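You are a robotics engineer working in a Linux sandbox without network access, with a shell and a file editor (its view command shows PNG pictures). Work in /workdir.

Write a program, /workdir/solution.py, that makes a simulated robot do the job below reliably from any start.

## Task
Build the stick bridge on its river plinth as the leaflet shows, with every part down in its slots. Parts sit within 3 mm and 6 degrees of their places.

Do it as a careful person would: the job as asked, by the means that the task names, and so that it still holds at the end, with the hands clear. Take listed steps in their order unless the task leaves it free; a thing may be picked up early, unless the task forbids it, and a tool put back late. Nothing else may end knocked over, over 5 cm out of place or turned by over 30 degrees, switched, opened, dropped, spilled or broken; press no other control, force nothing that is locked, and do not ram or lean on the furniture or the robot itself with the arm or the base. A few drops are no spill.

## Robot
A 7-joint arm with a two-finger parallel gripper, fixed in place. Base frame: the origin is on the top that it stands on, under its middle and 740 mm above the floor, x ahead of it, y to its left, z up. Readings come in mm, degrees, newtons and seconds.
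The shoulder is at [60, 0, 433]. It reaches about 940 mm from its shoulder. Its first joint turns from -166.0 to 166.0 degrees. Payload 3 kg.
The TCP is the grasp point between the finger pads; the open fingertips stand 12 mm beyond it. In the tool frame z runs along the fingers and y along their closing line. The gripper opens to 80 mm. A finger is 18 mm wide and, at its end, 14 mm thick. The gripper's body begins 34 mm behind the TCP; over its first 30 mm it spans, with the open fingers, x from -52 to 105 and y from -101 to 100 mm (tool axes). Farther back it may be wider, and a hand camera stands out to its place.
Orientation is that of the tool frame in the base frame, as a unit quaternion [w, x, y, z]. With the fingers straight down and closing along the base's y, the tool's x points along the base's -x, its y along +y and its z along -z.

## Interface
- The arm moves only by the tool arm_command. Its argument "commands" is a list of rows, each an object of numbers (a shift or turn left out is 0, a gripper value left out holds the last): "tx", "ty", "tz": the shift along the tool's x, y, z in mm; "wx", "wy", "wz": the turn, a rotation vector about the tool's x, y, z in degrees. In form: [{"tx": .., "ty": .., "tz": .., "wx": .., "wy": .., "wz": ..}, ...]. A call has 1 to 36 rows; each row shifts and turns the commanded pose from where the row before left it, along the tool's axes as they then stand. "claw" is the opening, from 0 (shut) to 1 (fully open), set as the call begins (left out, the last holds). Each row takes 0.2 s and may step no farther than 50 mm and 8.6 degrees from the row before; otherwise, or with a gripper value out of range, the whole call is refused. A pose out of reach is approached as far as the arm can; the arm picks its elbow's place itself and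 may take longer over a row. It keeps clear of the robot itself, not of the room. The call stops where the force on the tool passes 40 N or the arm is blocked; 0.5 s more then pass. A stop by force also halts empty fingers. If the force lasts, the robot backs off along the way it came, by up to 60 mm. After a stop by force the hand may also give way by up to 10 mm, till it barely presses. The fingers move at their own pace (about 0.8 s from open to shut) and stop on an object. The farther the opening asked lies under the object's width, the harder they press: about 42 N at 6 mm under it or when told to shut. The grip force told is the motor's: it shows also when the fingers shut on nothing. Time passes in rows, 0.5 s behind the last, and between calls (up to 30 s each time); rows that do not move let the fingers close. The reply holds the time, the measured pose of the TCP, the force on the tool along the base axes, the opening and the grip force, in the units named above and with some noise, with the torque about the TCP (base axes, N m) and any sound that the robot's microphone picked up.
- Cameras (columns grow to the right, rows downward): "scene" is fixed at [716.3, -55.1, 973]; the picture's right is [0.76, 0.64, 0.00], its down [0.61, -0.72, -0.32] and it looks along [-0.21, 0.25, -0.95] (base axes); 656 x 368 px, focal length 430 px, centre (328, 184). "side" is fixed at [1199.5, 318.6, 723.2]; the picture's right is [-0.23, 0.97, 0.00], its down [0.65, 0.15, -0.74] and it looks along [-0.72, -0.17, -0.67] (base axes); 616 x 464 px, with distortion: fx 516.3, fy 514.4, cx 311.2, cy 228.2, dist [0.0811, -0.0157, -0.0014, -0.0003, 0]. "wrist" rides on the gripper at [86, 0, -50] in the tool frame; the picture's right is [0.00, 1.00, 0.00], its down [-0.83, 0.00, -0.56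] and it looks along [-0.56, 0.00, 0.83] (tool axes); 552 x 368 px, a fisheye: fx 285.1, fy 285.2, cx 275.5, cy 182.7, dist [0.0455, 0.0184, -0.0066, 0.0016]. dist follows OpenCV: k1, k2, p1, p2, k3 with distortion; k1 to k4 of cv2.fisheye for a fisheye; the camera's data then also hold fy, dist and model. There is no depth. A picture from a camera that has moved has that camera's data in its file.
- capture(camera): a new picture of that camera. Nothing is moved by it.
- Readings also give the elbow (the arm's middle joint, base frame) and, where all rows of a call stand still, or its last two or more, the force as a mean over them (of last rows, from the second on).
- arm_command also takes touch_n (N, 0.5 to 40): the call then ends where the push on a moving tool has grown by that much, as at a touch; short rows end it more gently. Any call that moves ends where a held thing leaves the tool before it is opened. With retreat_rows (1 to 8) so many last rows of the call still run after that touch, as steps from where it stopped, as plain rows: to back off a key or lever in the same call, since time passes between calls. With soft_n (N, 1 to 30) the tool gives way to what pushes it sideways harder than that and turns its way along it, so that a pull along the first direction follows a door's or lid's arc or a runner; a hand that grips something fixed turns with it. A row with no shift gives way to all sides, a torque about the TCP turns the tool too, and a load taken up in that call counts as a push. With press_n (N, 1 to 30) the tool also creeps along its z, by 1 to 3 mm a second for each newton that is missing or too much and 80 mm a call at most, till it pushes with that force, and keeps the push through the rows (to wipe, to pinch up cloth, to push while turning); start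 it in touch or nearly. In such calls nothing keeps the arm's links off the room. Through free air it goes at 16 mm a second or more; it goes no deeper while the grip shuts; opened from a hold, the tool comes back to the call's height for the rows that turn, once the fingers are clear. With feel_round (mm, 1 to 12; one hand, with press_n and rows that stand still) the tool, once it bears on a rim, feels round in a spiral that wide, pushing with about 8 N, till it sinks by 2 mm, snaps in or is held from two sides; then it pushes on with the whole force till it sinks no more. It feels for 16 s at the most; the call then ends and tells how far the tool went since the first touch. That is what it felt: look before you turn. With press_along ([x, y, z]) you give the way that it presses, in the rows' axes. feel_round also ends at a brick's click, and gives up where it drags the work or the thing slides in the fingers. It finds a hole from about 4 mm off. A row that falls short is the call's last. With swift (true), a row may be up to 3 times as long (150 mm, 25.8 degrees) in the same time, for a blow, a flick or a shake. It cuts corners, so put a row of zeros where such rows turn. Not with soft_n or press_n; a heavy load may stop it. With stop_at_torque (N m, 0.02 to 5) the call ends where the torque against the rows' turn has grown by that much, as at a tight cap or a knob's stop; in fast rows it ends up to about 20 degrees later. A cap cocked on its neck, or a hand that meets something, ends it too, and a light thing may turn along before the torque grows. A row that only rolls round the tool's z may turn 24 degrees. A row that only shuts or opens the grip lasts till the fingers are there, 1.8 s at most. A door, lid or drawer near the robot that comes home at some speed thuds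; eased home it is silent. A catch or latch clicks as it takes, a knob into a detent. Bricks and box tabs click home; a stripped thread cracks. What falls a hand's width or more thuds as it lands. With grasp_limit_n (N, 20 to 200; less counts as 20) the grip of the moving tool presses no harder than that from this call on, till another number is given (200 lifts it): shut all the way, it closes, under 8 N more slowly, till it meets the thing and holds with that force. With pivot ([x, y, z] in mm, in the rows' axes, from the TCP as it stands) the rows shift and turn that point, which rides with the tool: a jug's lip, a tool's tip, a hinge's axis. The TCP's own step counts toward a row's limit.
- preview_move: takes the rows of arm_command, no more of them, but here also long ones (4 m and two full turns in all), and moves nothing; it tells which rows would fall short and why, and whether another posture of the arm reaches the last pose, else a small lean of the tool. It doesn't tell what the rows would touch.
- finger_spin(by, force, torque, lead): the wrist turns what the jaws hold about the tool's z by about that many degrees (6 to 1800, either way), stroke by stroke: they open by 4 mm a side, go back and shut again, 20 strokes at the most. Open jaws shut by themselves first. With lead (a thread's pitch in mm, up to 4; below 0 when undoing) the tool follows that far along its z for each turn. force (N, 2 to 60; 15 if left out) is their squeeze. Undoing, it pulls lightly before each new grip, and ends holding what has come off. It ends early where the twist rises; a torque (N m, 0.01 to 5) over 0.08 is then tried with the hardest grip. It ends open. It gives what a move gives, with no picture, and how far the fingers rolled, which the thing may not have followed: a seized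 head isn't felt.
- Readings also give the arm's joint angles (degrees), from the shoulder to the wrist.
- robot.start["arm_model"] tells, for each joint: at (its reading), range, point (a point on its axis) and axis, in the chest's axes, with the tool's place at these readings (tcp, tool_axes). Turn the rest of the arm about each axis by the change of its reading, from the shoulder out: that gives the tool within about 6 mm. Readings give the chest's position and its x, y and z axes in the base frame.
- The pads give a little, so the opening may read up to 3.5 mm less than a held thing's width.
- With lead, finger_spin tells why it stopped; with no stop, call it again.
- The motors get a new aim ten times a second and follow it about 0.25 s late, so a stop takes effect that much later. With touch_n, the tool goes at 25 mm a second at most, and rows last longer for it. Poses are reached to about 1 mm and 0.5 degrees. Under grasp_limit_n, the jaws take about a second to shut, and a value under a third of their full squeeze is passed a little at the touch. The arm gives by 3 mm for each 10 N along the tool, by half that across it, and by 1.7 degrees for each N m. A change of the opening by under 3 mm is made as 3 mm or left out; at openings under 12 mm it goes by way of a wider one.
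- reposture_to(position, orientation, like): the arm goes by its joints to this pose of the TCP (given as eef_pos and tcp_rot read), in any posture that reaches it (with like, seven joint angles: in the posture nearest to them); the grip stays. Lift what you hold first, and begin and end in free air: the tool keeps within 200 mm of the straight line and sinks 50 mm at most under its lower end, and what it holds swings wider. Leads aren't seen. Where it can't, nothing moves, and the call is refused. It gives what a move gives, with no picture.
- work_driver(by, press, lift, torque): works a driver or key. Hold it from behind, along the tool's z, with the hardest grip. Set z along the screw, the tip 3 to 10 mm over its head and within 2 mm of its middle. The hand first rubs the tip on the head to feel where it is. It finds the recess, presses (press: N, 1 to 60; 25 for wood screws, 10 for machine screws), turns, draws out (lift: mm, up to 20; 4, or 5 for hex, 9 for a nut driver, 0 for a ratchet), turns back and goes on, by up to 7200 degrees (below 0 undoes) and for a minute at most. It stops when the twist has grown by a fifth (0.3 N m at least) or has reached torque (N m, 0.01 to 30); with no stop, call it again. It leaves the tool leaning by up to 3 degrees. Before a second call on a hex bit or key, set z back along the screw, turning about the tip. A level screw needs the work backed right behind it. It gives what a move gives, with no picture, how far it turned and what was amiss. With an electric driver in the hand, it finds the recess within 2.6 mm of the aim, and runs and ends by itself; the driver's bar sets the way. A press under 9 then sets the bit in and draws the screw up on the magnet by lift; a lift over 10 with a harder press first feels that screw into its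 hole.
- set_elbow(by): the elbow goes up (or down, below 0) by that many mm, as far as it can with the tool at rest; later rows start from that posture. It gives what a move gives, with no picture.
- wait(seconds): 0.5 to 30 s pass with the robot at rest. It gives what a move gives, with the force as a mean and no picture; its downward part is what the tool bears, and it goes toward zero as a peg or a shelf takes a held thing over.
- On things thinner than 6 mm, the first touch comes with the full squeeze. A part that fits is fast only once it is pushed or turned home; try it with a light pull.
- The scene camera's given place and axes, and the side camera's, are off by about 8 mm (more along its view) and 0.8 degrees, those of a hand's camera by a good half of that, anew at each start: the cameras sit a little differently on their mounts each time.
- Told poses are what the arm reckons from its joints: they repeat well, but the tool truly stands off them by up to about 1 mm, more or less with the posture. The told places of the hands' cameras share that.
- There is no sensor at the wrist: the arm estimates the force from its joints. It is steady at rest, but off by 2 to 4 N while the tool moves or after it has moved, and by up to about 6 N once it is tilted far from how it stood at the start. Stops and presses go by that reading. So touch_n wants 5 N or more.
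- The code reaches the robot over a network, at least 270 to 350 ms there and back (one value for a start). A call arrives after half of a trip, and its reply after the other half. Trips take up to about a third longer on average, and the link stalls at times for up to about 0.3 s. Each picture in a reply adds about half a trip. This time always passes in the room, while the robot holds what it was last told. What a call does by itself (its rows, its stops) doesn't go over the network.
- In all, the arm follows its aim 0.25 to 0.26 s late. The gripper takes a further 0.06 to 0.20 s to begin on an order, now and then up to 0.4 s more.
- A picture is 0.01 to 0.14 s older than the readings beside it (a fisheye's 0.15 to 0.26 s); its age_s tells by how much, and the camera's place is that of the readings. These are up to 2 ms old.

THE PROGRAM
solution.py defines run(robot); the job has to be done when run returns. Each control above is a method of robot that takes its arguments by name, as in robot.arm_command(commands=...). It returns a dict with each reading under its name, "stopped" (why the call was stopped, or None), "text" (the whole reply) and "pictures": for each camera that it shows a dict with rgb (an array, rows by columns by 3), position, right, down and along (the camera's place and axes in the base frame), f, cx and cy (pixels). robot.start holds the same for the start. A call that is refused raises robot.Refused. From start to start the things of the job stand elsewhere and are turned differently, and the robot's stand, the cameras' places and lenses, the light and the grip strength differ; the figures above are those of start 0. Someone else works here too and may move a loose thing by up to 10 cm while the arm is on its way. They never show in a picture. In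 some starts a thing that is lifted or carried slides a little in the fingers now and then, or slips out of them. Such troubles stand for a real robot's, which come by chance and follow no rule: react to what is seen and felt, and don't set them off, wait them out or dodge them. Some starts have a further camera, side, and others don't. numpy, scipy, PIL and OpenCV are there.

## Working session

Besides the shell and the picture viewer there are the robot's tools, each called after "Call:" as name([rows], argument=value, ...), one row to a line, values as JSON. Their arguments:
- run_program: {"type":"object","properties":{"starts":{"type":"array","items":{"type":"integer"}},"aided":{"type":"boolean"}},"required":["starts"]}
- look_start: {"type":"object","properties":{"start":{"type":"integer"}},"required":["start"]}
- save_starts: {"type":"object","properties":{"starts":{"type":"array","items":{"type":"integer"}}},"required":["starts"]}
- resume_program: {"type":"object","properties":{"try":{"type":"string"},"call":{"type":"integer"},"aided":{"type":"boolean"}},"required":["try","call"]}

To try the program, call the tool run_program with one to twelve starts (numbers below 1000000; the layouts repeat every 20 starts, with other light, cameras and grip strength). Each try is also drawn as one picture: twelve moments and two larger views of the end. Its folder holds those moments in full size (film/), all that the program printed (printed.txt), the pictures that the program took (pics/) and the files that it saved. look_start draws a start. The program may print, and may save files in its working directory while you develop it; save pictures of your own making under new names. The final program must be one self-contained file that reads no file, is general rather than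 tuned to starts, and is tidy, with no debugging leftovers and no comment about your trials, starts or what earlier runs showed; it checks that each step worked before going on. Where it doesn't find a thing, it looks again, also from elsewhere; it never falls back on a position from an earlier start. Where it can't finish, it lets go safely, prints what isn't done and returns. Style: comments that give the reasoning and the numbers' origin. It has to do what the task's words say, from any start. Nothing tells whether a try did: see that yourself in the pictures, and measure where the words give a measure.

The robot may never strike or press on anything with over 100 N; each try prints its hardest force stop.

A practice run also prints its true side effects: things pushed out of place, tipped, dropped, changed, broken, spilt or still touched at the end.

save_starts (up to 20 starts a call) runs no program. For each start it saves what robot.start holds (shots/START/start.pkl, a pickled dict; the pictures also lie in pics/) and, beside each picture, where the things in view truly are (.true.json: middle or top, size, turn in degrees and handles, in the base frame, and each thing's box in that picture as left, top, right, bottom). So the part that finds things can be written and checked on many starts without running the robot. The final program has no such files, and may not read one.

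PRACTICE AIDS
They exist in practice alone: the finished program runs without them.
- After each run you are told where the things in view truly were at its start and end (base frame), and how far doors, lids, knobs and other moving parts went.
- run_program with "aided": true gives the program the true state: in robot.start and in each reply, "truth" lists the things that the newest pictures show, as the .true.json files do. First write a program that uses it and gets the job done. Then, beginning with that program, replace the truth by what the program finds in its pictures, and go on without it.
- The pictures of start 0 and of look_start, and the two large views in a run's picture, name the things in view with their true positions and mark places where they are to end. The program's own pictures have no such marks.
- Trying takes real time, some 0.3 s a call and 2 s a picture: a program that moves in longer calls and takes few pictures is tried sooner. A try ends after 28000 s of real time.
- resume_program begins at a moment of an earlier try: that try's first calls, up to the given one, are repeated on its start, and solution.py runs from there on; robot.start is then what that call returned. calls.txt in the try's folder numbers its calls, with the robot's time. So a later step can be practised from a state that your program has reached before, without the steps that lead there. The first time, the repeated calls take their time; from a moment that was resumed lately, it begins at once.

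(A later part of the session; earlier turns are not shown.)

Call:
run_program(starts=[5114,5226,5338,5440,5541,5649,5751,5855,5962,6076,6187,6292])

```text
start 5114: the program ran to its end; ended at 512 s after 274 calls; force stops 0; side effects: none; picture: runs/052_start5114/film.png
truly, at the start (base frame, mm): bridge pier middle [400.0, -241.0, 39.0], turned 90.0 degrees; bridge pier middle [520.0, -241.0, 39.0], turned 90.0 degrees; bridge pier middle [640.0, -241.0, 39.0], turned 90.0 degrees; road deck middle [738.0, -228.0, 31.0], turned 90.0 degrees; road deck middle [738.0, -84.0, 31.0], turned 90.0 degrees; side truss middle [305.0, -151.0, 57.0], turned 90.0 degrees; side truss middle [240.0, -151.0, 57.0], turned 90.0 degrees; cross tie middle [812.0, -221.0, 26.0], turned 0.0 degrees; cross tie middle [812.0, -91.0, 26.0], turned 0.0 degrees; cross tie middle [862.0, -156.0, 26.0], turned 0.0 degrees; stick bridge leaflet middle [484.0, 159.0, 133.0], turned -7.0 degrees
truly, at the end (base frame, mm): bridge pier middle [405.0, -112.0, 43.0], turned -180.0 degrees; bridge pier middle [520.0, -112.0, 43.0], turned -180.0 degrees; bridge pier middle [634.0, -111.0, 43.0], turned -180.0 degrees; road deck middle [577.0, -112.0, 57.0], turned 0.0 degrees; road deck middle [463.0, -112.0, 57.0], turned 0.0 degrees; side truss middle [519.0, -79.0, 83.0], turned 0.0 degrees; side truss middle [520.0, -145.0, 83.0], turned -180.0 degrees; cross tie middle [462.0, -112.0, 114.0], turned 0.0 degrees; cross tie middle [520.0, -112.0, 114.0], turned 0.0 degrees; cross tie middle [577.0, -112.0, 114.0], turned 0.0 degrees; river plinth middle [519.0, -112.0, 25.0], turned 0.0 degrees; red craft board middle [520.0, -156.0, 18.0], turned 0.0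 degrees; stick bridge leaflet middle [484.0, 159.0, 133.0], turned -7.0 degrees
The bridge is built: all parts are down in their slots.

start 5226: the program ran to its end; ended at 515 s after 267 calls; force stops 0; side effects: none; picture: runs/052_start5226/film.png
truly, at the start (base frame, mm): bridge pier middle [400.0, -241.0, 39.0], turned 90.0 degrees; bridge pier middle [520.0, -241.0, 39.0], turned 90.0 degrees; bridge pier middle [640.0, -241.0, 39.0], turned 90.0 degrees; road deck middle [738.0, -228.0, 31.0], turned 90.0 degrees; road deck middle [738.0, -84.0, 31.0], turned 90.0 degrees; side truss middle [305.0, -151.0, 57.0], turned 90.0 degrees; side truss middle [240.0, -151.0, 57.0], turned 90.0 degrees; cross tie middle [812.0, -221.0, 26.0], turned 0.0 degrees; cross tie middle [812.0, -91.0, 26.0], turned 0.0 degrees; cross tie middle [862.0, -156.0, 26.0], turned 0.0 degrees; stick bridge leaflet middle [562.0, 194.0, 133.0], turned 7.0 degrees; river plinth middle [520.0, -111.0, 25.0], turned 0.0 degrees
truly, at the end (base frame, mm): bridge pier middle [407.0, -111.0, 43.0], turned 180.0 degrees; bridge pier middle [521.0, -111.0, 43.0], turned 180.0 degrees; bridge pier middle [635.0, -111.0, 43.0], turned 180.0 degrees; road deck middle [578.0, -112.0, 57.0], turned 0.0 degrees; road deck middle [464.0, -111.0, 57.0], turned 0.0 degrees; side truss middle [522.0, -78.0, 83.0], turned 0.0 degrees; side truss middle [521.0, -144.0, 83.0], turned -180.0 degrees; cross tie middle [465.0, -112.0, 114.0], turned 0.0 degrees; cross tie middle [522.0, -112.0, 114.0], turned 0.0 degrees; cross tie middle [579.0, -111.0, 114.0], turned 0.0 degrees; river plinth middle [521.0, -111.0, 25.0], turned 0.0 degrees; red craft board middle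 [520.0, -156.0, 18.0], turned 0.0 degrees; stick bridge leaflet middle [562.0, 194.0, 133.0], turned 7.0 degrees
The bridge is built: all parts are down in their slots.

start 5338: the program ran to its end; ended at 506 s after 268 calls; force stops 0; side effects: none; picture: runs/052_start5338/film.png
truly, at the start (base frame, mm): bridge pier middle [400.0, -241.0, 39.0], turned 90.0 degrees; bridge pier middle [520.0, -241.0, 39.0], turned 90.0 degrees; bridge pier middle [640.0, -241.0, 39.0], turned 90.0 degrees; road deck middle [738.0, -228.0, 31.0], turned 90.0 degrees; road deck middle [738.0, -84.0, 31.0], turned 90.0 degrees; side truss middle [305.0, -151.0, 57.0], turned 90.0 degrees; side truss middle [240.0, -151.0, 57.0], turned 90.0 degrees; cross tie middle [812.0, -221.0, 26.0], turned 0.0 degrees; cross tie middle [812.0, -91.0, 26.0], turned 0.0 degrees; cross tie middle [862.0, -156.0, 26.0], turned 0.0 degrees; red craft board middle [520.0, -156.0, 18.0], turned 0.0 degrees; river plinth middle [520.0, -111.0, 25.0], turned 0.0 degrees
truly, at the end (base frame, mm): bridge pier middle [406.0, -111.0, 43.0], turned 180.0 degrees; bridge pier middle [520.0, -112.0, 43.0], turned -180.0 degrees; bridge pier middle [634.0, -112.0, 43.0], turned 180.0 degrees; road deck middle [578.0, -112.0, 57.0], turned 0.0 degrees; road deck middle [463.0, -111.0, 57.0], turned 0.0 degrees; side truss middle [519.0, -79.0, 83.0], turned 0.0 degrees; side truss middle [520.0, -145.0, 83.0], turned 180.0 degrees; cross tie middle [463.0, -111.0, 114.0], turned 0.0 degrees; cross tie middle [520.0, -112.0, 114.0], turned 1.0 degrees; cross tie middle [577.0, -112.0, 114.0], turned 1.0 degrees; river plinth middle [520.0, -112.0, 25.0], turned 0.0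 degrees; red craft board middle [520.0, -156.0, 18.0], turned 0.0 degrees; stick bridge leaflet middle [506.0, 165.0, 133.0], turned 15.0 degrees
The bridge is built: all parts are down in their slots.

start 5440: the program ran to its end; ended at 500 s after 270 calls; force stops 0; side effects: none; picture: runs/052_start5440/film.png
truly, at the start (base frame, mm): bridge pier middle [489.0, 77.0, 39.0], turned 135.0 degrees; bridge pier middle [573.0, 162.0, 39.0], turned 135.0 degrees; bridge pier middle [658.0, 247.0, 39.0], turned 135.0 degrees; road deck middle [718.0, 325.0, 31.0], turned 135.0 degrees; road deck middle [617.0, 427.0, 31.0], turned 135.0 degrees; side truss middle [358.0, 74.0, 57.0], turned 135.0 degrees; side truss middle [312.0, 28.0, 57.0], turned 135.0 degrees; cross tie middle [766.0, 383.0, 26.0], turned 45.0 degrees; cross tie middle [674.0, 475.0, 26.0], turned 45.0 degrees; cross tie middle [755.0, 464.0, 26.0], turned 45.0 degrees; red craft board middle [513.0, 222.0, 18.0], turned 45.0 degrees; river plinth middle [481.0, 254.0, 25.0], turned 45.0 degrees
truly, at the end (base frame, mm): bridge pier middle [401.0, 173.0, 43.0], turned -135.0 degrees; bridge pier middle [482.0, 254.0, 43.0], turned -135.0 degrees; bridge pier middle [563.0, 335.0, 43.0], turned -135.0 degrees; road deck middle [522.0, 295.0, 57.0], turned 45.0 degrees; road deck middle [442.0, 213.0, 57.0], turned 45.0 degrees; side truss middle [459.0, 278.0, 83.0], turned 45.0 degrees; side truss middle [506.0, 231.0, 83.0], turned -135.0 degrees; cross tie middle [443.0, 214.0, 114.0], turned 45.0 degrees; cross tie middle [483.0, 254.0, 114.0], turned 45.0 degrees; cross tie middle [523.0, 295.0, 114.0], turned 45.0 degrees; river plinth middle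 [482.0, 254.0, 25.0], turned 45.0 degrees; red craft board middle [513.0, 222.0, 18.0], turned 45.0 degrees; stick bridge leaflet middle [253.0, 444.0, 133.0], turned 42.0 degrees
The bridge is built: all parts are down in their slots.

start 5541: the program ran to its end; ended at 529 s after 270 calls; force stops 0; side effects: none; picture: runs/052_start5541/film.png
truly, at the start (base frame, mm): bridge pier middle [466.0, 453.0, 39.0], turned -45.0 degrees; bridge pier middle [381.0, 368.0, 39.0], turned -45.0 degrees; bridge pier middle [296.0, 284.0, 39.0], turned -45.0 degrees; road deck middle [236.0, 205.0, 31.0], turned -45.0 degrees; road deck middle [338.0, 103.0, 31.0], turned -45.0 degrees; side truss middle [597.0, 457.0, 57.0], turned -45.0 degrees; side truss middle [643.0, 503.0, 57.0], turned -45.0 degrees; cross tie middle [189.0, 148.0, 26.0], turned -135.0 degrees; cross tie middle [281.0, 56.0, 26.0], turned -135.0 degrees; cross tie middle [199.0, 66.0, 26.0], turned -135.0 degrees; red craft board middle [441.0, 308.0, 18.0], turned -135.0 degrees; river plinth middle [473.0, 276.0, 25.0], turned -135.0 degrees
truly, at the end (base frame, mm): bridge pier middle [554.0, 357.0, 43.0], turned 45.0 degrees; bridge pier middle [474.0, 276.0, 43.0], turned 45.0 degrees; bridge pier middle [393.0, 196.0, 43.0], turned 45.0 degrees; road deck middle [434.0, 236.0, 57.0], turned 45.0 degrees; road deck middle [514.0, 316.0, 57.0], turned 45.0 degrees; side truss middle [497.0, 253.0, 83.0], turned -135.0 degrees; side truss middle [451.0, 300.0, 83.0], turned -135.0 degrees; cross tie middle [514.0, 317.0, 114.0], turned -136.0 degrees; cross tie middle [474.0, 276.0, 114.0], turned -135.0 degrees; cross tie middle [434.0, 236.0, 114.0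], turned -136.0 degrees; river plinth middle [473.0, 276.0, 25.0], turned -135.0 degrees; red craft board middle [441.0, 308.0, 18.0], turned -135.0 degrees; stick bridge leaflet middle [761.0, 169.0, 133.0], turned -132.0 degrees
The bridge is built: all parts are down in their slots.

start 5649: the program ran to its end; ended at 542 s after 276 calls; force stops 0; side effects: none; picture: runs/052_start5649/film.png
truly, at the start (base frame, mm): bridge pier middle [391.0, 300.0, 39.0], turned 180.0 degrees; bridge pier middle [391.0, 420.0, 39.0], turned 180.0 degrees; bridge pier middle [391.0, 540.0, 39.0], turned 180.0 degrees; road deck middle [378.0, 638.0, 31.0], turned 180.0 degrees; road deck middle [234.0, 638.0, 31.0], turned 180.0 degrees; side truss middle [301.0, 205.0, 57.0], turned 180.0 degrees; side truss middle [301.0, 140.0, 57.0], turned 180.0 degrees; cross tie middle [371.0, 712.0, 26.0], turned 90.0 degrees; cross tie middle [241.0, 712.0, 26.0], turned 90.0 degrees; cross tie middle [306.0, 762.0, 26.0], turned 90.0 degrees; river plinth middle [261.0, 420.0, 25.0], turned 90.0 degrees; red craft board middle [306.0, 420.0, 18.0], turned 90.0 degrees; stick bridge leaflet middle [-5.0, 470.0, 133.0], turned 83.0 degrees
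truly, at the end (base frame, mm): bridge pier middle [262.0, 307.0, 43.0], turned -90.0 degrees; bridge pier middle [262.0, 421.0, 43.0], turned -90.0 degrees; bridge pier middle [262.0, 535.0, 43.0], turned -90.0 degrees; road deck middle [262.0, 478.0, 57.0], turned 90.0 degrees; road deck middle [262.0, 364.0, 57.0], turned 90.0 degrees; side truss middle [229.0, 421.0, 83.0], turned -90.0 degrees; side truss middle [295.0, 421.0, 83.0], turned -90.0 degrees; cross tie middle [262.0, 364.0, 114.0], turned 91.0 degrees; cross tie middle [262.0, 421.0, 114.0], turned 90.0 degrees; cross tie middle [262.0, 479.0, 114.0], turned 90.0 degrees; river plinth middle [262.0, 421.0, 25.0], turned 90.0 degrees; red craft board middle [306.0, 420.0, 18.0], turned 90.0 degrees; stick bridge leaflet middle [-5.0, 470.0, 133.0], turned 83.0 degrees
The bridge is built: all parts are down in their slots.

start 5751: the program ran to its end; ended at 510 s after 263 calls; force stops 0; side effects: none; picture: runs/052_start5751/film.png
truly, at the start (base frame, mm): bridge pier middle [441.0, 300.0, 39.0], turned 180.0 degrees; bridge pier middle [441.0, 420.0, 39.0], turned 180.0 degrees; bridge pier middle [441.0, 540.0, 39.0], turned 180.0 degrees; road deck middle [428.0, 638.0, 31.0], turned 180.0 degrees; road deck middle [284.0, 638.0, 31.0], turned 180.0 degrees; side truss middle [351.0, 205.0, 57.0], turned 180.0 degrees; side truss middle [351.0, 140.0, 57.0], turned 180.0 degrees; cross tie middle [421.0, 712.0, 26.0], turned 90.0 degrees; cross tie middle [291.0, 712.0, 26.0], turned 90.0 degrees; cross tie middle [356.0, 762.0, 26.0], turned 90.0 degrees; stick bridge leaflet middle [33.0, 508.0, 133.0], turned 91.0 degrees; river plinth middle [311.0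, 420.0, 25.0], turned 90.0 degrees; red craft board middle [356.0, 420.0, 18.0], turned 90.0 degrees
truly, at the end (base frame, mm): bridge pier middle [312.0, 307.0, 43.0], turned -90.0 degrees; bridge pier middle [312.0, 420.0, 43.0], turned -90.0 degrees; bridge pier middle [312.0, 535.0, 43.0], turned -90.0 degrees; road deck middle [312.0, 478.0, 57.0], turned 90.0 degrees; road deck middle [312.0, 364.0, 57.0], turned 90.0 degrees; side truss middle [279.0, 421.0, 83.0], turned -90.0 degrees; side truss middle [345.0, 421.0, 83.0], turned -90.0 degrees; cross tie middle [312.0, 364.0, 114.0], turned 90.0 degrees; cross tie middle [312.0, 421.0, 114.0], turned 90.0 degrees; cross tie middle [312.0, 478.0, 114.0], turned 90.0 degrees; river plinth middle [312.0, 420.0, 25.0], turned 90.0 degrees; red craft board middle [356.0, 420.0, 18.0], turned 90.0 degrees; stick bridge leaflet middle [33.0, 508.0, 133.0], turned 91.0 degrees
The bridge is built: all parts are down in their slots.

start 5855: the program ran to its end; ended at 510 s after 283 calls; force stops 0; side effects: none; picture: runs/052_start5855/film.png
truly, at the start (base frame, mm): bridge pier middle [650.0, 291.0, 39.0], turned -90.0 degrees; bridge pier middle [530.0, 291.0, 39.0], turned -90.0 degrees; bridge pier middle [410.0, 291.0, 39.0], turned -90.0 degrees; road deck middle [312.0, 278.0, 31.0], turned -90.0 degrees; road deck middle [312.0, 134.0, 31.0], turned -90.0 degrees; side truss middle [745.0, 201.0, 57.0], turned -90.0 degrees; side truss middle [810.0, 201.0, 57.0], turned -90.0 degrees; cross tie middle [238.0, 271.0, 26.0], turned 180.0 degrees; cross tie middle [238.0, 141.0, 26.0], turned -180.0 degrees; cross tie middle [188.0, 206.0, 26.0], turned 180.0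 degrees
truly, at the end (base frame, mm): bridge pier middle [644.0, 162.0, 43.0], turned 0.0 degrees; bridge pier middle [530.0, 162.0, 43.0], turned 0.0 degrees; bridge pier middle [416.0, 161.0, 43.0], turned 0.0 degrees; road deck middle [473.0, 162.0, 57.0], turned 180.0 degrees; road deck middle [587.0, 161.0, 57.0], turned -180.0 degrees; side truss middle [530.0, 129.0, 83.0], turned -180.0 degrees; side truss middle [531.0, 195.0, 83.0], turned -180.0 degrees; cross tie middle [530.0, 162.0, 114.0], turned 179.0 degrees; cross tie middle [587.0, 162.0, 114.0], turned 179.0 degrees; cross tie middle [474.0, 161.0, 114.0], turned 179.0 degrees; river plinth middle [530.0, 161.0, 25.0], turned -180.0 degrees; red craft board middle [530.0, 206.0, 18.0], turned -180.0 degrees; stick bridge leaflet middle [576.0, -114.0, 133.0], turned 168.0 degrees
The bridge is built: all parts are down in their slots.

start 5962: the program ran to its end; ended at 577 s after 307 calls; force stops 0; side effects: none; picture: runs/052_start5962/film.png
truly, at the start (base frame, mm): bridge pier middle [489.0, 77.0, 39.0], turned 135.0 degrees; bridge pier middle [573.0, 162.0, 39.0], turned 135.0 degrees; bridge pier middle [658.0, 247.0, 39.0], turned 135.0 degrees; road deck middle [718.0, 325.0, 31.0], turned 135.0 degrees; road deck middle [617.0, 427.0, 31.0], turned 135.0 degrees; side truss middle [358.0, 74.0, 57.0], turned 135.0 degrees; side truss middle [312.0, 28.0, 57.0], turned 135.0 degrees; cross tie middle [766.0, 383.0, 26.0], turned 45.0 degrees; cross tie middle [674.0, 475.0, 26.0], turned 45.0 degrees; cross tie middle [755.0, 464.0, 26.0], turned 45.0 degrees; red craft board middle [513.0, 222.0, 18.0], turned 45.0 degrees; river plinth middle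 [481.0, 254.0, 25.0], turned 45.0 degrees
truly, at the end (base frame, mm): bridge pier middle [402.0, 173.0, 43.0], turned -135.0 degrees; bridge pier middle [482.0, 254.0, 43.0], turned -135.0 degrees; bridge pier middle [563.0, 335.0, 43.0], turned -135.0 degrees; road deck middle [522.0, 295.0, 57.0], turned 45.0 degrees; road deck middle [442.0, 213.0, 57.0], turned 45.0 degrees; side truss middle [459.0, 277.0, 83.0], turned 45.0 degrees; side truss middle [506.0, 231.0, 83.0], turned -135.0 degrees; cross tie middle [442.0, 214.0, 114.0], turned 46.0 degrees; cross tie middle [483.0, 254.0, 114.0], turned 46.0 degrees; cross tie middle [523.0, 294.0, 114.0], turned 46.0 degrees; river plinth middle [482.0, 254.0, 25.0], turned 45.0 degrees; red craft board middle [513.0, 222.0, 18.0], turned 45.0 degrees; stick bridge leaflet middle [324.0, 446.0, 133.0], turned 46.0 degrees
Once more: the pier at (619, 283, 67) slipped out of the fingers
The bridge is built: all parts are down in their slots.

start 6076: the program ran to its end; ended at 580 s after 301 calls; force stops 0; side effects: none; picture: runs/052_start6076/film.png
truly, at the start (base frame, mm): bridge pier middle [391.0, 300.0, 39.0], turned 180.0 degrees; bridge pier middle [391.0, 420.0, 39.0], turned 180.0 degrees; bridge pier middle [391.0, 540.0, 39.0], turned 180.0 degrees; road deck middle [378.0, 638.0, 31.0], turned 180.0 degrees; road deck middle [234.0, 638.0, 31.0], turned 180.0 degrees; side truss middle [301.0, 205.0, 57.0], turned 180.0 degrees; side truss middle [301.0, 140.0, 57.0], turned 180.0 degrees; cross tie middle [371.0, 712.0, 26.0], turned 90.0 degrees; cross tie middle [241.0, 712.0, 26.0], turned 90.0 degrees; cross tie middle [306.0, 762.0, 26.0], turned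 90.0 degrees; river plinth middle [261.0, 420.0, 25.0], turned 90.0 degrees; red craft board middle [306.0, 420.0, 18.0], turned 90.0 degrees; stick bridge leaflet middle [12.0, 445.0, 133.0], turned 86.0 degrees
truly, at the end (base frame, mm): bridge pier middle [262.0, 306.0, 43.0], turned -90.0 degrees; bridge pier middle [262.0, 421.0, 43.0], turned -90.0 degrees; bridge pier middle [262.0, 535.0, 43.0], turned -90.0 degrees; road deck middle [262.0, 478.0, 57.0], turned 90.0 degrees; road deck middle [262.0, 364.0, 57.0], turned 90.0 degrees; side truss middle [229.0, 421.0, 83.0], turned -90.0 degrees; side truss middle [295.0, 421.0, 83.0], turned -90.0 degrees; cross tie middle [263.0, 364.0, 114.0], turned 90.0 degrees; cross tie middle [262.0, 421.0, 114.0], turned 90.0 degrees; cross tie middle [262.0, 479.0, 114.0], turned 90.0 degrees; river plinth middle [262.0, 420.0, 25.0], turned 90.0 degrees; red craft board middle [306.0, 420.0, 18.0], turned 90.0 degrees; stick bridge leaflet middle [12.0, 445.0, 133.0], turned 86.0 degrees
Once more: the pier at (301, 535, 66) slipped out of the fingers
The bridge is built: all parts are down in their slots.

start 6187: the program ran to its end; ended at 589 s after 308 calls; force stops 0; side effects: none; picture: runs/052_start6187/film.png
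truly, at the start (base frame, mm): bridge pier middle [466.0, 453.0, 39.0], turned -45.0 degrees; bridge pier middle [381.0, 368.0, 39.0], turned -45.0 degrees; bridge pier middle [296.0, 284.0, 39.0], turned -45.0 degrees; road deck middle [236.0, 205.0, 31.0], turned -45.0 degrees; road deck middle [338.0, 103.0, 31.0], turned -45.0 degrees; side truss middle [597.0, 457.0, 57.0], turned -45.0 degrees; side truss middle [643.0, 503.0, 57.0], turned -45.0 degrees; cross tie middle [189.0, 148.0, 26.0], turned -135.0 degrees; cross tie middle [281.0, 56.0, 26.0], turned -135.0 degrees; cross tie middle [199.0, 66.0, 26.0], turned -135.0 degrees
truly, at the end (base frame, mm): bridge pier middle [554.0, 358.0, 43.0], turned 45.0 degrees; bridge pier middle [473.0, 278.0, 43.0], turned 45.0 degrees; bridge pier middle [393.0, 197.0, 43.0], turned 45.0 degrees; road deck middle [433.0, 238.0, 57.0], turned 45.0 degrees; road deck middle [514.0, 318.0, 57.0], turned 45.0 degrees; side truss middle [497.0, 254.0, 83.0], turned -135.0 degrees; side truss middle [450.0, 301.0, 83.0], turned -135.0 degrees; cross tie middle [514.0, 318.0, 114.0], turned -136.0 degrees; cross tie middle [473.0, 278.0, 114.0], turned -135.0 degrees; cross tie middle [433.0, 237.0, 114.0], turned -135.0 degrees; river plinth middle [473.0, 277.0, 25.0], turned -135.0 degrees; red craft board middle [441.0, 308.0, 18.0], turned -135.0 degrees; stick bridge leaflet middle [734.0, 180.0, 133.0], turned -139.0 degrees
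Once more: moved: pier at (296, 284, 19)
The bridge is built: all parts are down in their slots.

start 6292: the program ran to its end; ended at 598 s after 307 calls; force stops 0; side effects: none; picture: runs/052_start6292/film.png
truly, at the start (base frame, mm): bridge pier middle [441.0, 300.0, 39.0], turned 180.0 degrees; bridge pier middle [441.0, 420.0, 39.0], turned 180.0 degrees; bridge pier middle [441.0, 540.0, 39.0], turned 180.0 degrees; road deck middle [428.0, 638.0, 31.0], turned 180.0 degrees; road deck middle [284.0, 638.0, 31.0], turned 180.0 degrees; side truss middle [351.0, 205.0, 57.0], turned 180.0 degrees; side truss middle [351.0, 140.0, 57.0], turned 180.0 degrees; cross tie middle [421.0, 712.0, 26.0], turned 90.0 degrees; cross tie middle [291.0, 712.0, 26.0], turned 90.0 degrees; cross tie middle [356.0, 762.0, 26.0], turned 90.0 degrees; red craft board middle [356.0, 420.0, 18.0], turned 90.0 degrees; river plinth middle [311.0, 420.0, 25.0], turned 90.0 degrees
truly, at the end (base frame, mm): bridge pier middle [312.0, 306.0, 43.0], turned -90.0 degrees; bridge pier middle [312.0, 420.0, 43.0], turned -90.0 degrees; bridge pier middle [311.0, 534.0, 43.0], turned -90.0 degrees; road deck middle [311.0, 478.0, 57.0], turned 90.0 degrees; road deck middle [312.0, 364.0, 57.0], turned 90.0 degrees; side truss middle [279.0, 420.0, 83.0], turned -90.0 degrees; side truss middle [345.0, 420.0, 83.0], turned -90.0 degrees; cross tie middle [312.0, 363.0, 114.0], turned 90.0 degrees; cross tie middle [312.0, 421.0, 114.0], turned 90.0 degrees; cross tie middle [312.0, 477.0, 114.0], turned 90.0 degrees; river plinth middle [312.0, 420.0, 25.0], turned 90.0 degrees; red craft board middle [356.0, 420.0, 18.0], turned 90.0 degrees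; stick bridge leaflet middle [15.0, 483.0, 133.0], turned 102.0 degrees
Once more: the pier at (442, 419, 89) slipped out of the fingers
The bridge is built: all parts are down in their slots.
```

```bash
cd /workdir && python3 - <<'E'
import numpy as np,cv2,glob
D={5114:"405 -112 43 -180;520 -112 43 -180;634 -111 43 -180;577 -112 57 0;463 -112 57 0;519 -79 83 0;520 -145 83 -180;462 -112 114 0;520 -112 114 0;577 -112 114 0;519 -112 25 0",
5226:"407 -111 43 180;521 -111 43 180;635 -111 43 180;578 -112 57 0;464 -111 57 0;522 -78 83 0;521 -144 83 -180;465 -112 114 0;522 -112 114 0;579 -111 114 0;521 -111 25 0",
5338:"406 -111 43 180;520 -112 43 -180;634 -112 43 180;578 -112 57 0;463 -111 57 0;519 -79 83 0;520 -145 83 180;463 -111 114 0;520 -112 114 1;577 -112 114 1;520 -112 25 0",
5440:"401 173 43 -135;482 254 43 -135;563 335 43 -135;522 295 57 45;442 213 57 45;459 278 83 45;506 231 83 -135;443 214 114 45;483 254 114 45;523 295 114 45;482 254 25 45",
5541:"554 357 43 45;474 276 43 45;393 196 43 45;434 236 57 45;514 316 57 45;497 253 83 -135;451 300 83 -135;514 317 114 -136;474 276 114 -135;434 236 114 -136;473 276 25 -135",
5649:"262 307 43 -90;262 421 43 -90;262 535 43 -90;262 478 57 90;262 364 57 90;229 421 83 -90;295 421 83 -90;262 364 114 91;262 421 114 90;262 479 114 90;262 421 25 90",
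5751:"312 307 43 -90;312 420 43 -90;312 535 43 -90;312 478 57 90;312 364 57 90;279 421 83 -90;345 421 83 -90;312 364 114 90;312 421 114 90;312 478 114 90;312 420 25 90",
5855:"644 162 43 0;530 162 43 0;416 161 43 0;473 162 57 180;587 161 57 -180;530 129 83 -180;531 195 83 -180;530 162 114 179;587 162 114 179;474 161 114 179;530 161 25 -180",
5962:"402 173 43 -135;482 254 43 -135;563 335 43 -135;522 295 57 45;442 213 57 45;459 277 83 45;506 231 83 -135;442 214 114 46;483 254 114 46;523 294 114 46;482 254 25 45",
6076:"262 306 43 -90;262 421 43 -90;262 535 43 -90;262 478 57 90;262 364 57 90;229 421 83 -90;295 421 83 -90;263 364 114 90;262 421 114 90;262 479 114 90;262 420 25 90",
6187:"554 358 43 45;473 278 43 45;393 197 43 45;433 238 57 45;514 318 57 45;497 254 83 -135;450 301 83 -135;514 318 114 -136;473 278 114 -135;433 237 114 -135;473 277 25 -135",
6292:"312 306 43 -90;312 420 43 -90;311 534 43 -90;311 478 57 90;312 364 57 90;279 420 83 -90;345 420 83 -90;312 363 114 90;312 421 114 90;312 477 114 90;312 420 25 90"}
G=[[(-114,0,43),(0,0,43),(114,0,43)]]*3+[[(-57,0,57),(57,0,57)]]*2+[[(0,33,83),(0,-33,83)]]*2+[[(-57,0,114),(0,0,114),(57,0,114)]]*3
for s,t in D.items():
    a=np.array([r.split() for r in t.split(';')],float); p=a[-1]; c,n=np.cos(np.radians(p[3])),np.sin(np.radians(p[3]))
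    loc=np.c_[(a[:-1,:2]-p[:2])@np.array([[c,-n],[n,c]]),a[:-1,2]]
    e=[np.linalg.norm(np.array(g)-l,axis=1) for g,l in zip(G,loc)]
    print(s,round(max(x.min() for x in e),1),np.abs((a[:-1,3]-p[3]+90)%180-90).max(),len({g[x.argmin()] for g,x in zip(G,e)}),end=' | ')
ims=[]
for s in D:
    im=cv2.imread(sorted(glob.glob(f'runs/052_start{s}/pics/*_wrist.png'))[-1]); im=cv2.resize(im,(300,200),interpolation=cv2.INTER_AREA); cv2.putText(im,str(s),(5,20),0,0.7,(0,255,0),2); ims.append(im)
cv2.imwrite('/tmp/g.png',np.vstack([np.hstack(ims[i:i+4]) for i in range(0,12,4)]))
E
echo; cmp solution.py runs/052_start6292/solution.py && echo "solution.py is the tested file"
```

```text
5114 1.4 0.0 10 | 5226 1.4 0.0 10 | 5338 1.0 1.0 10 | 5440 1.3 0.0 10 | 5541 1.5 1.0 10 | 5649 1.0 1.0 10 | 5751 1.0 0.0 10 | 5855 1.4 1.0 10 | 5962 1.0 1.0 10 | 6076 2.0 0.0 10 | 6187 1.3 1.0 10 | 6292 1.4 0.0 10 | 
solution.py is the tested file
```

View /tmp/g.png

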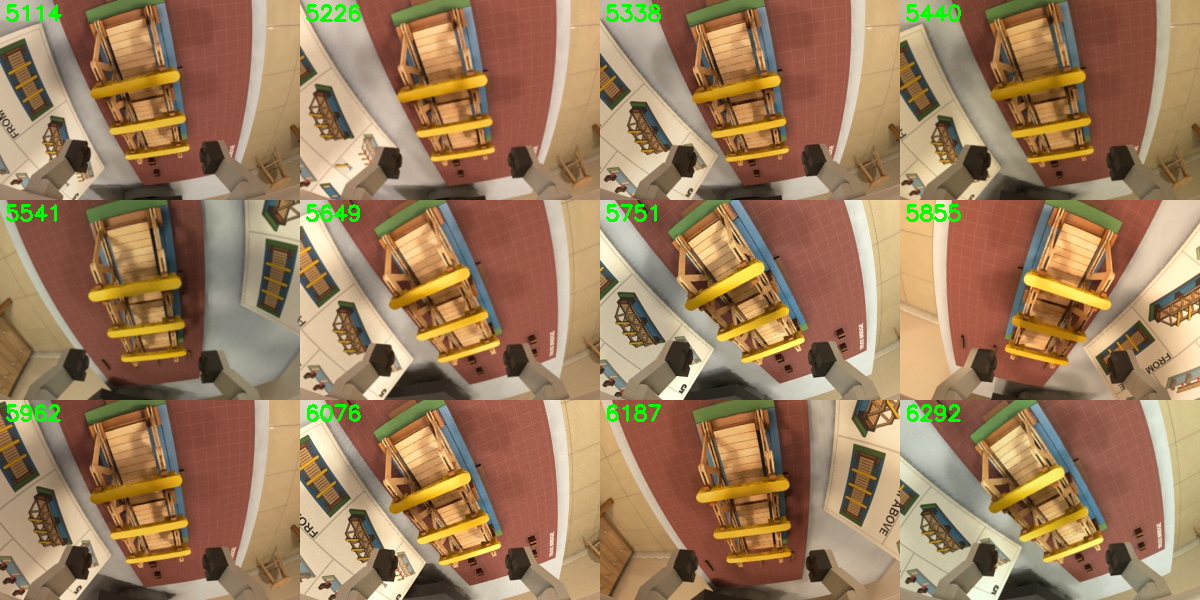

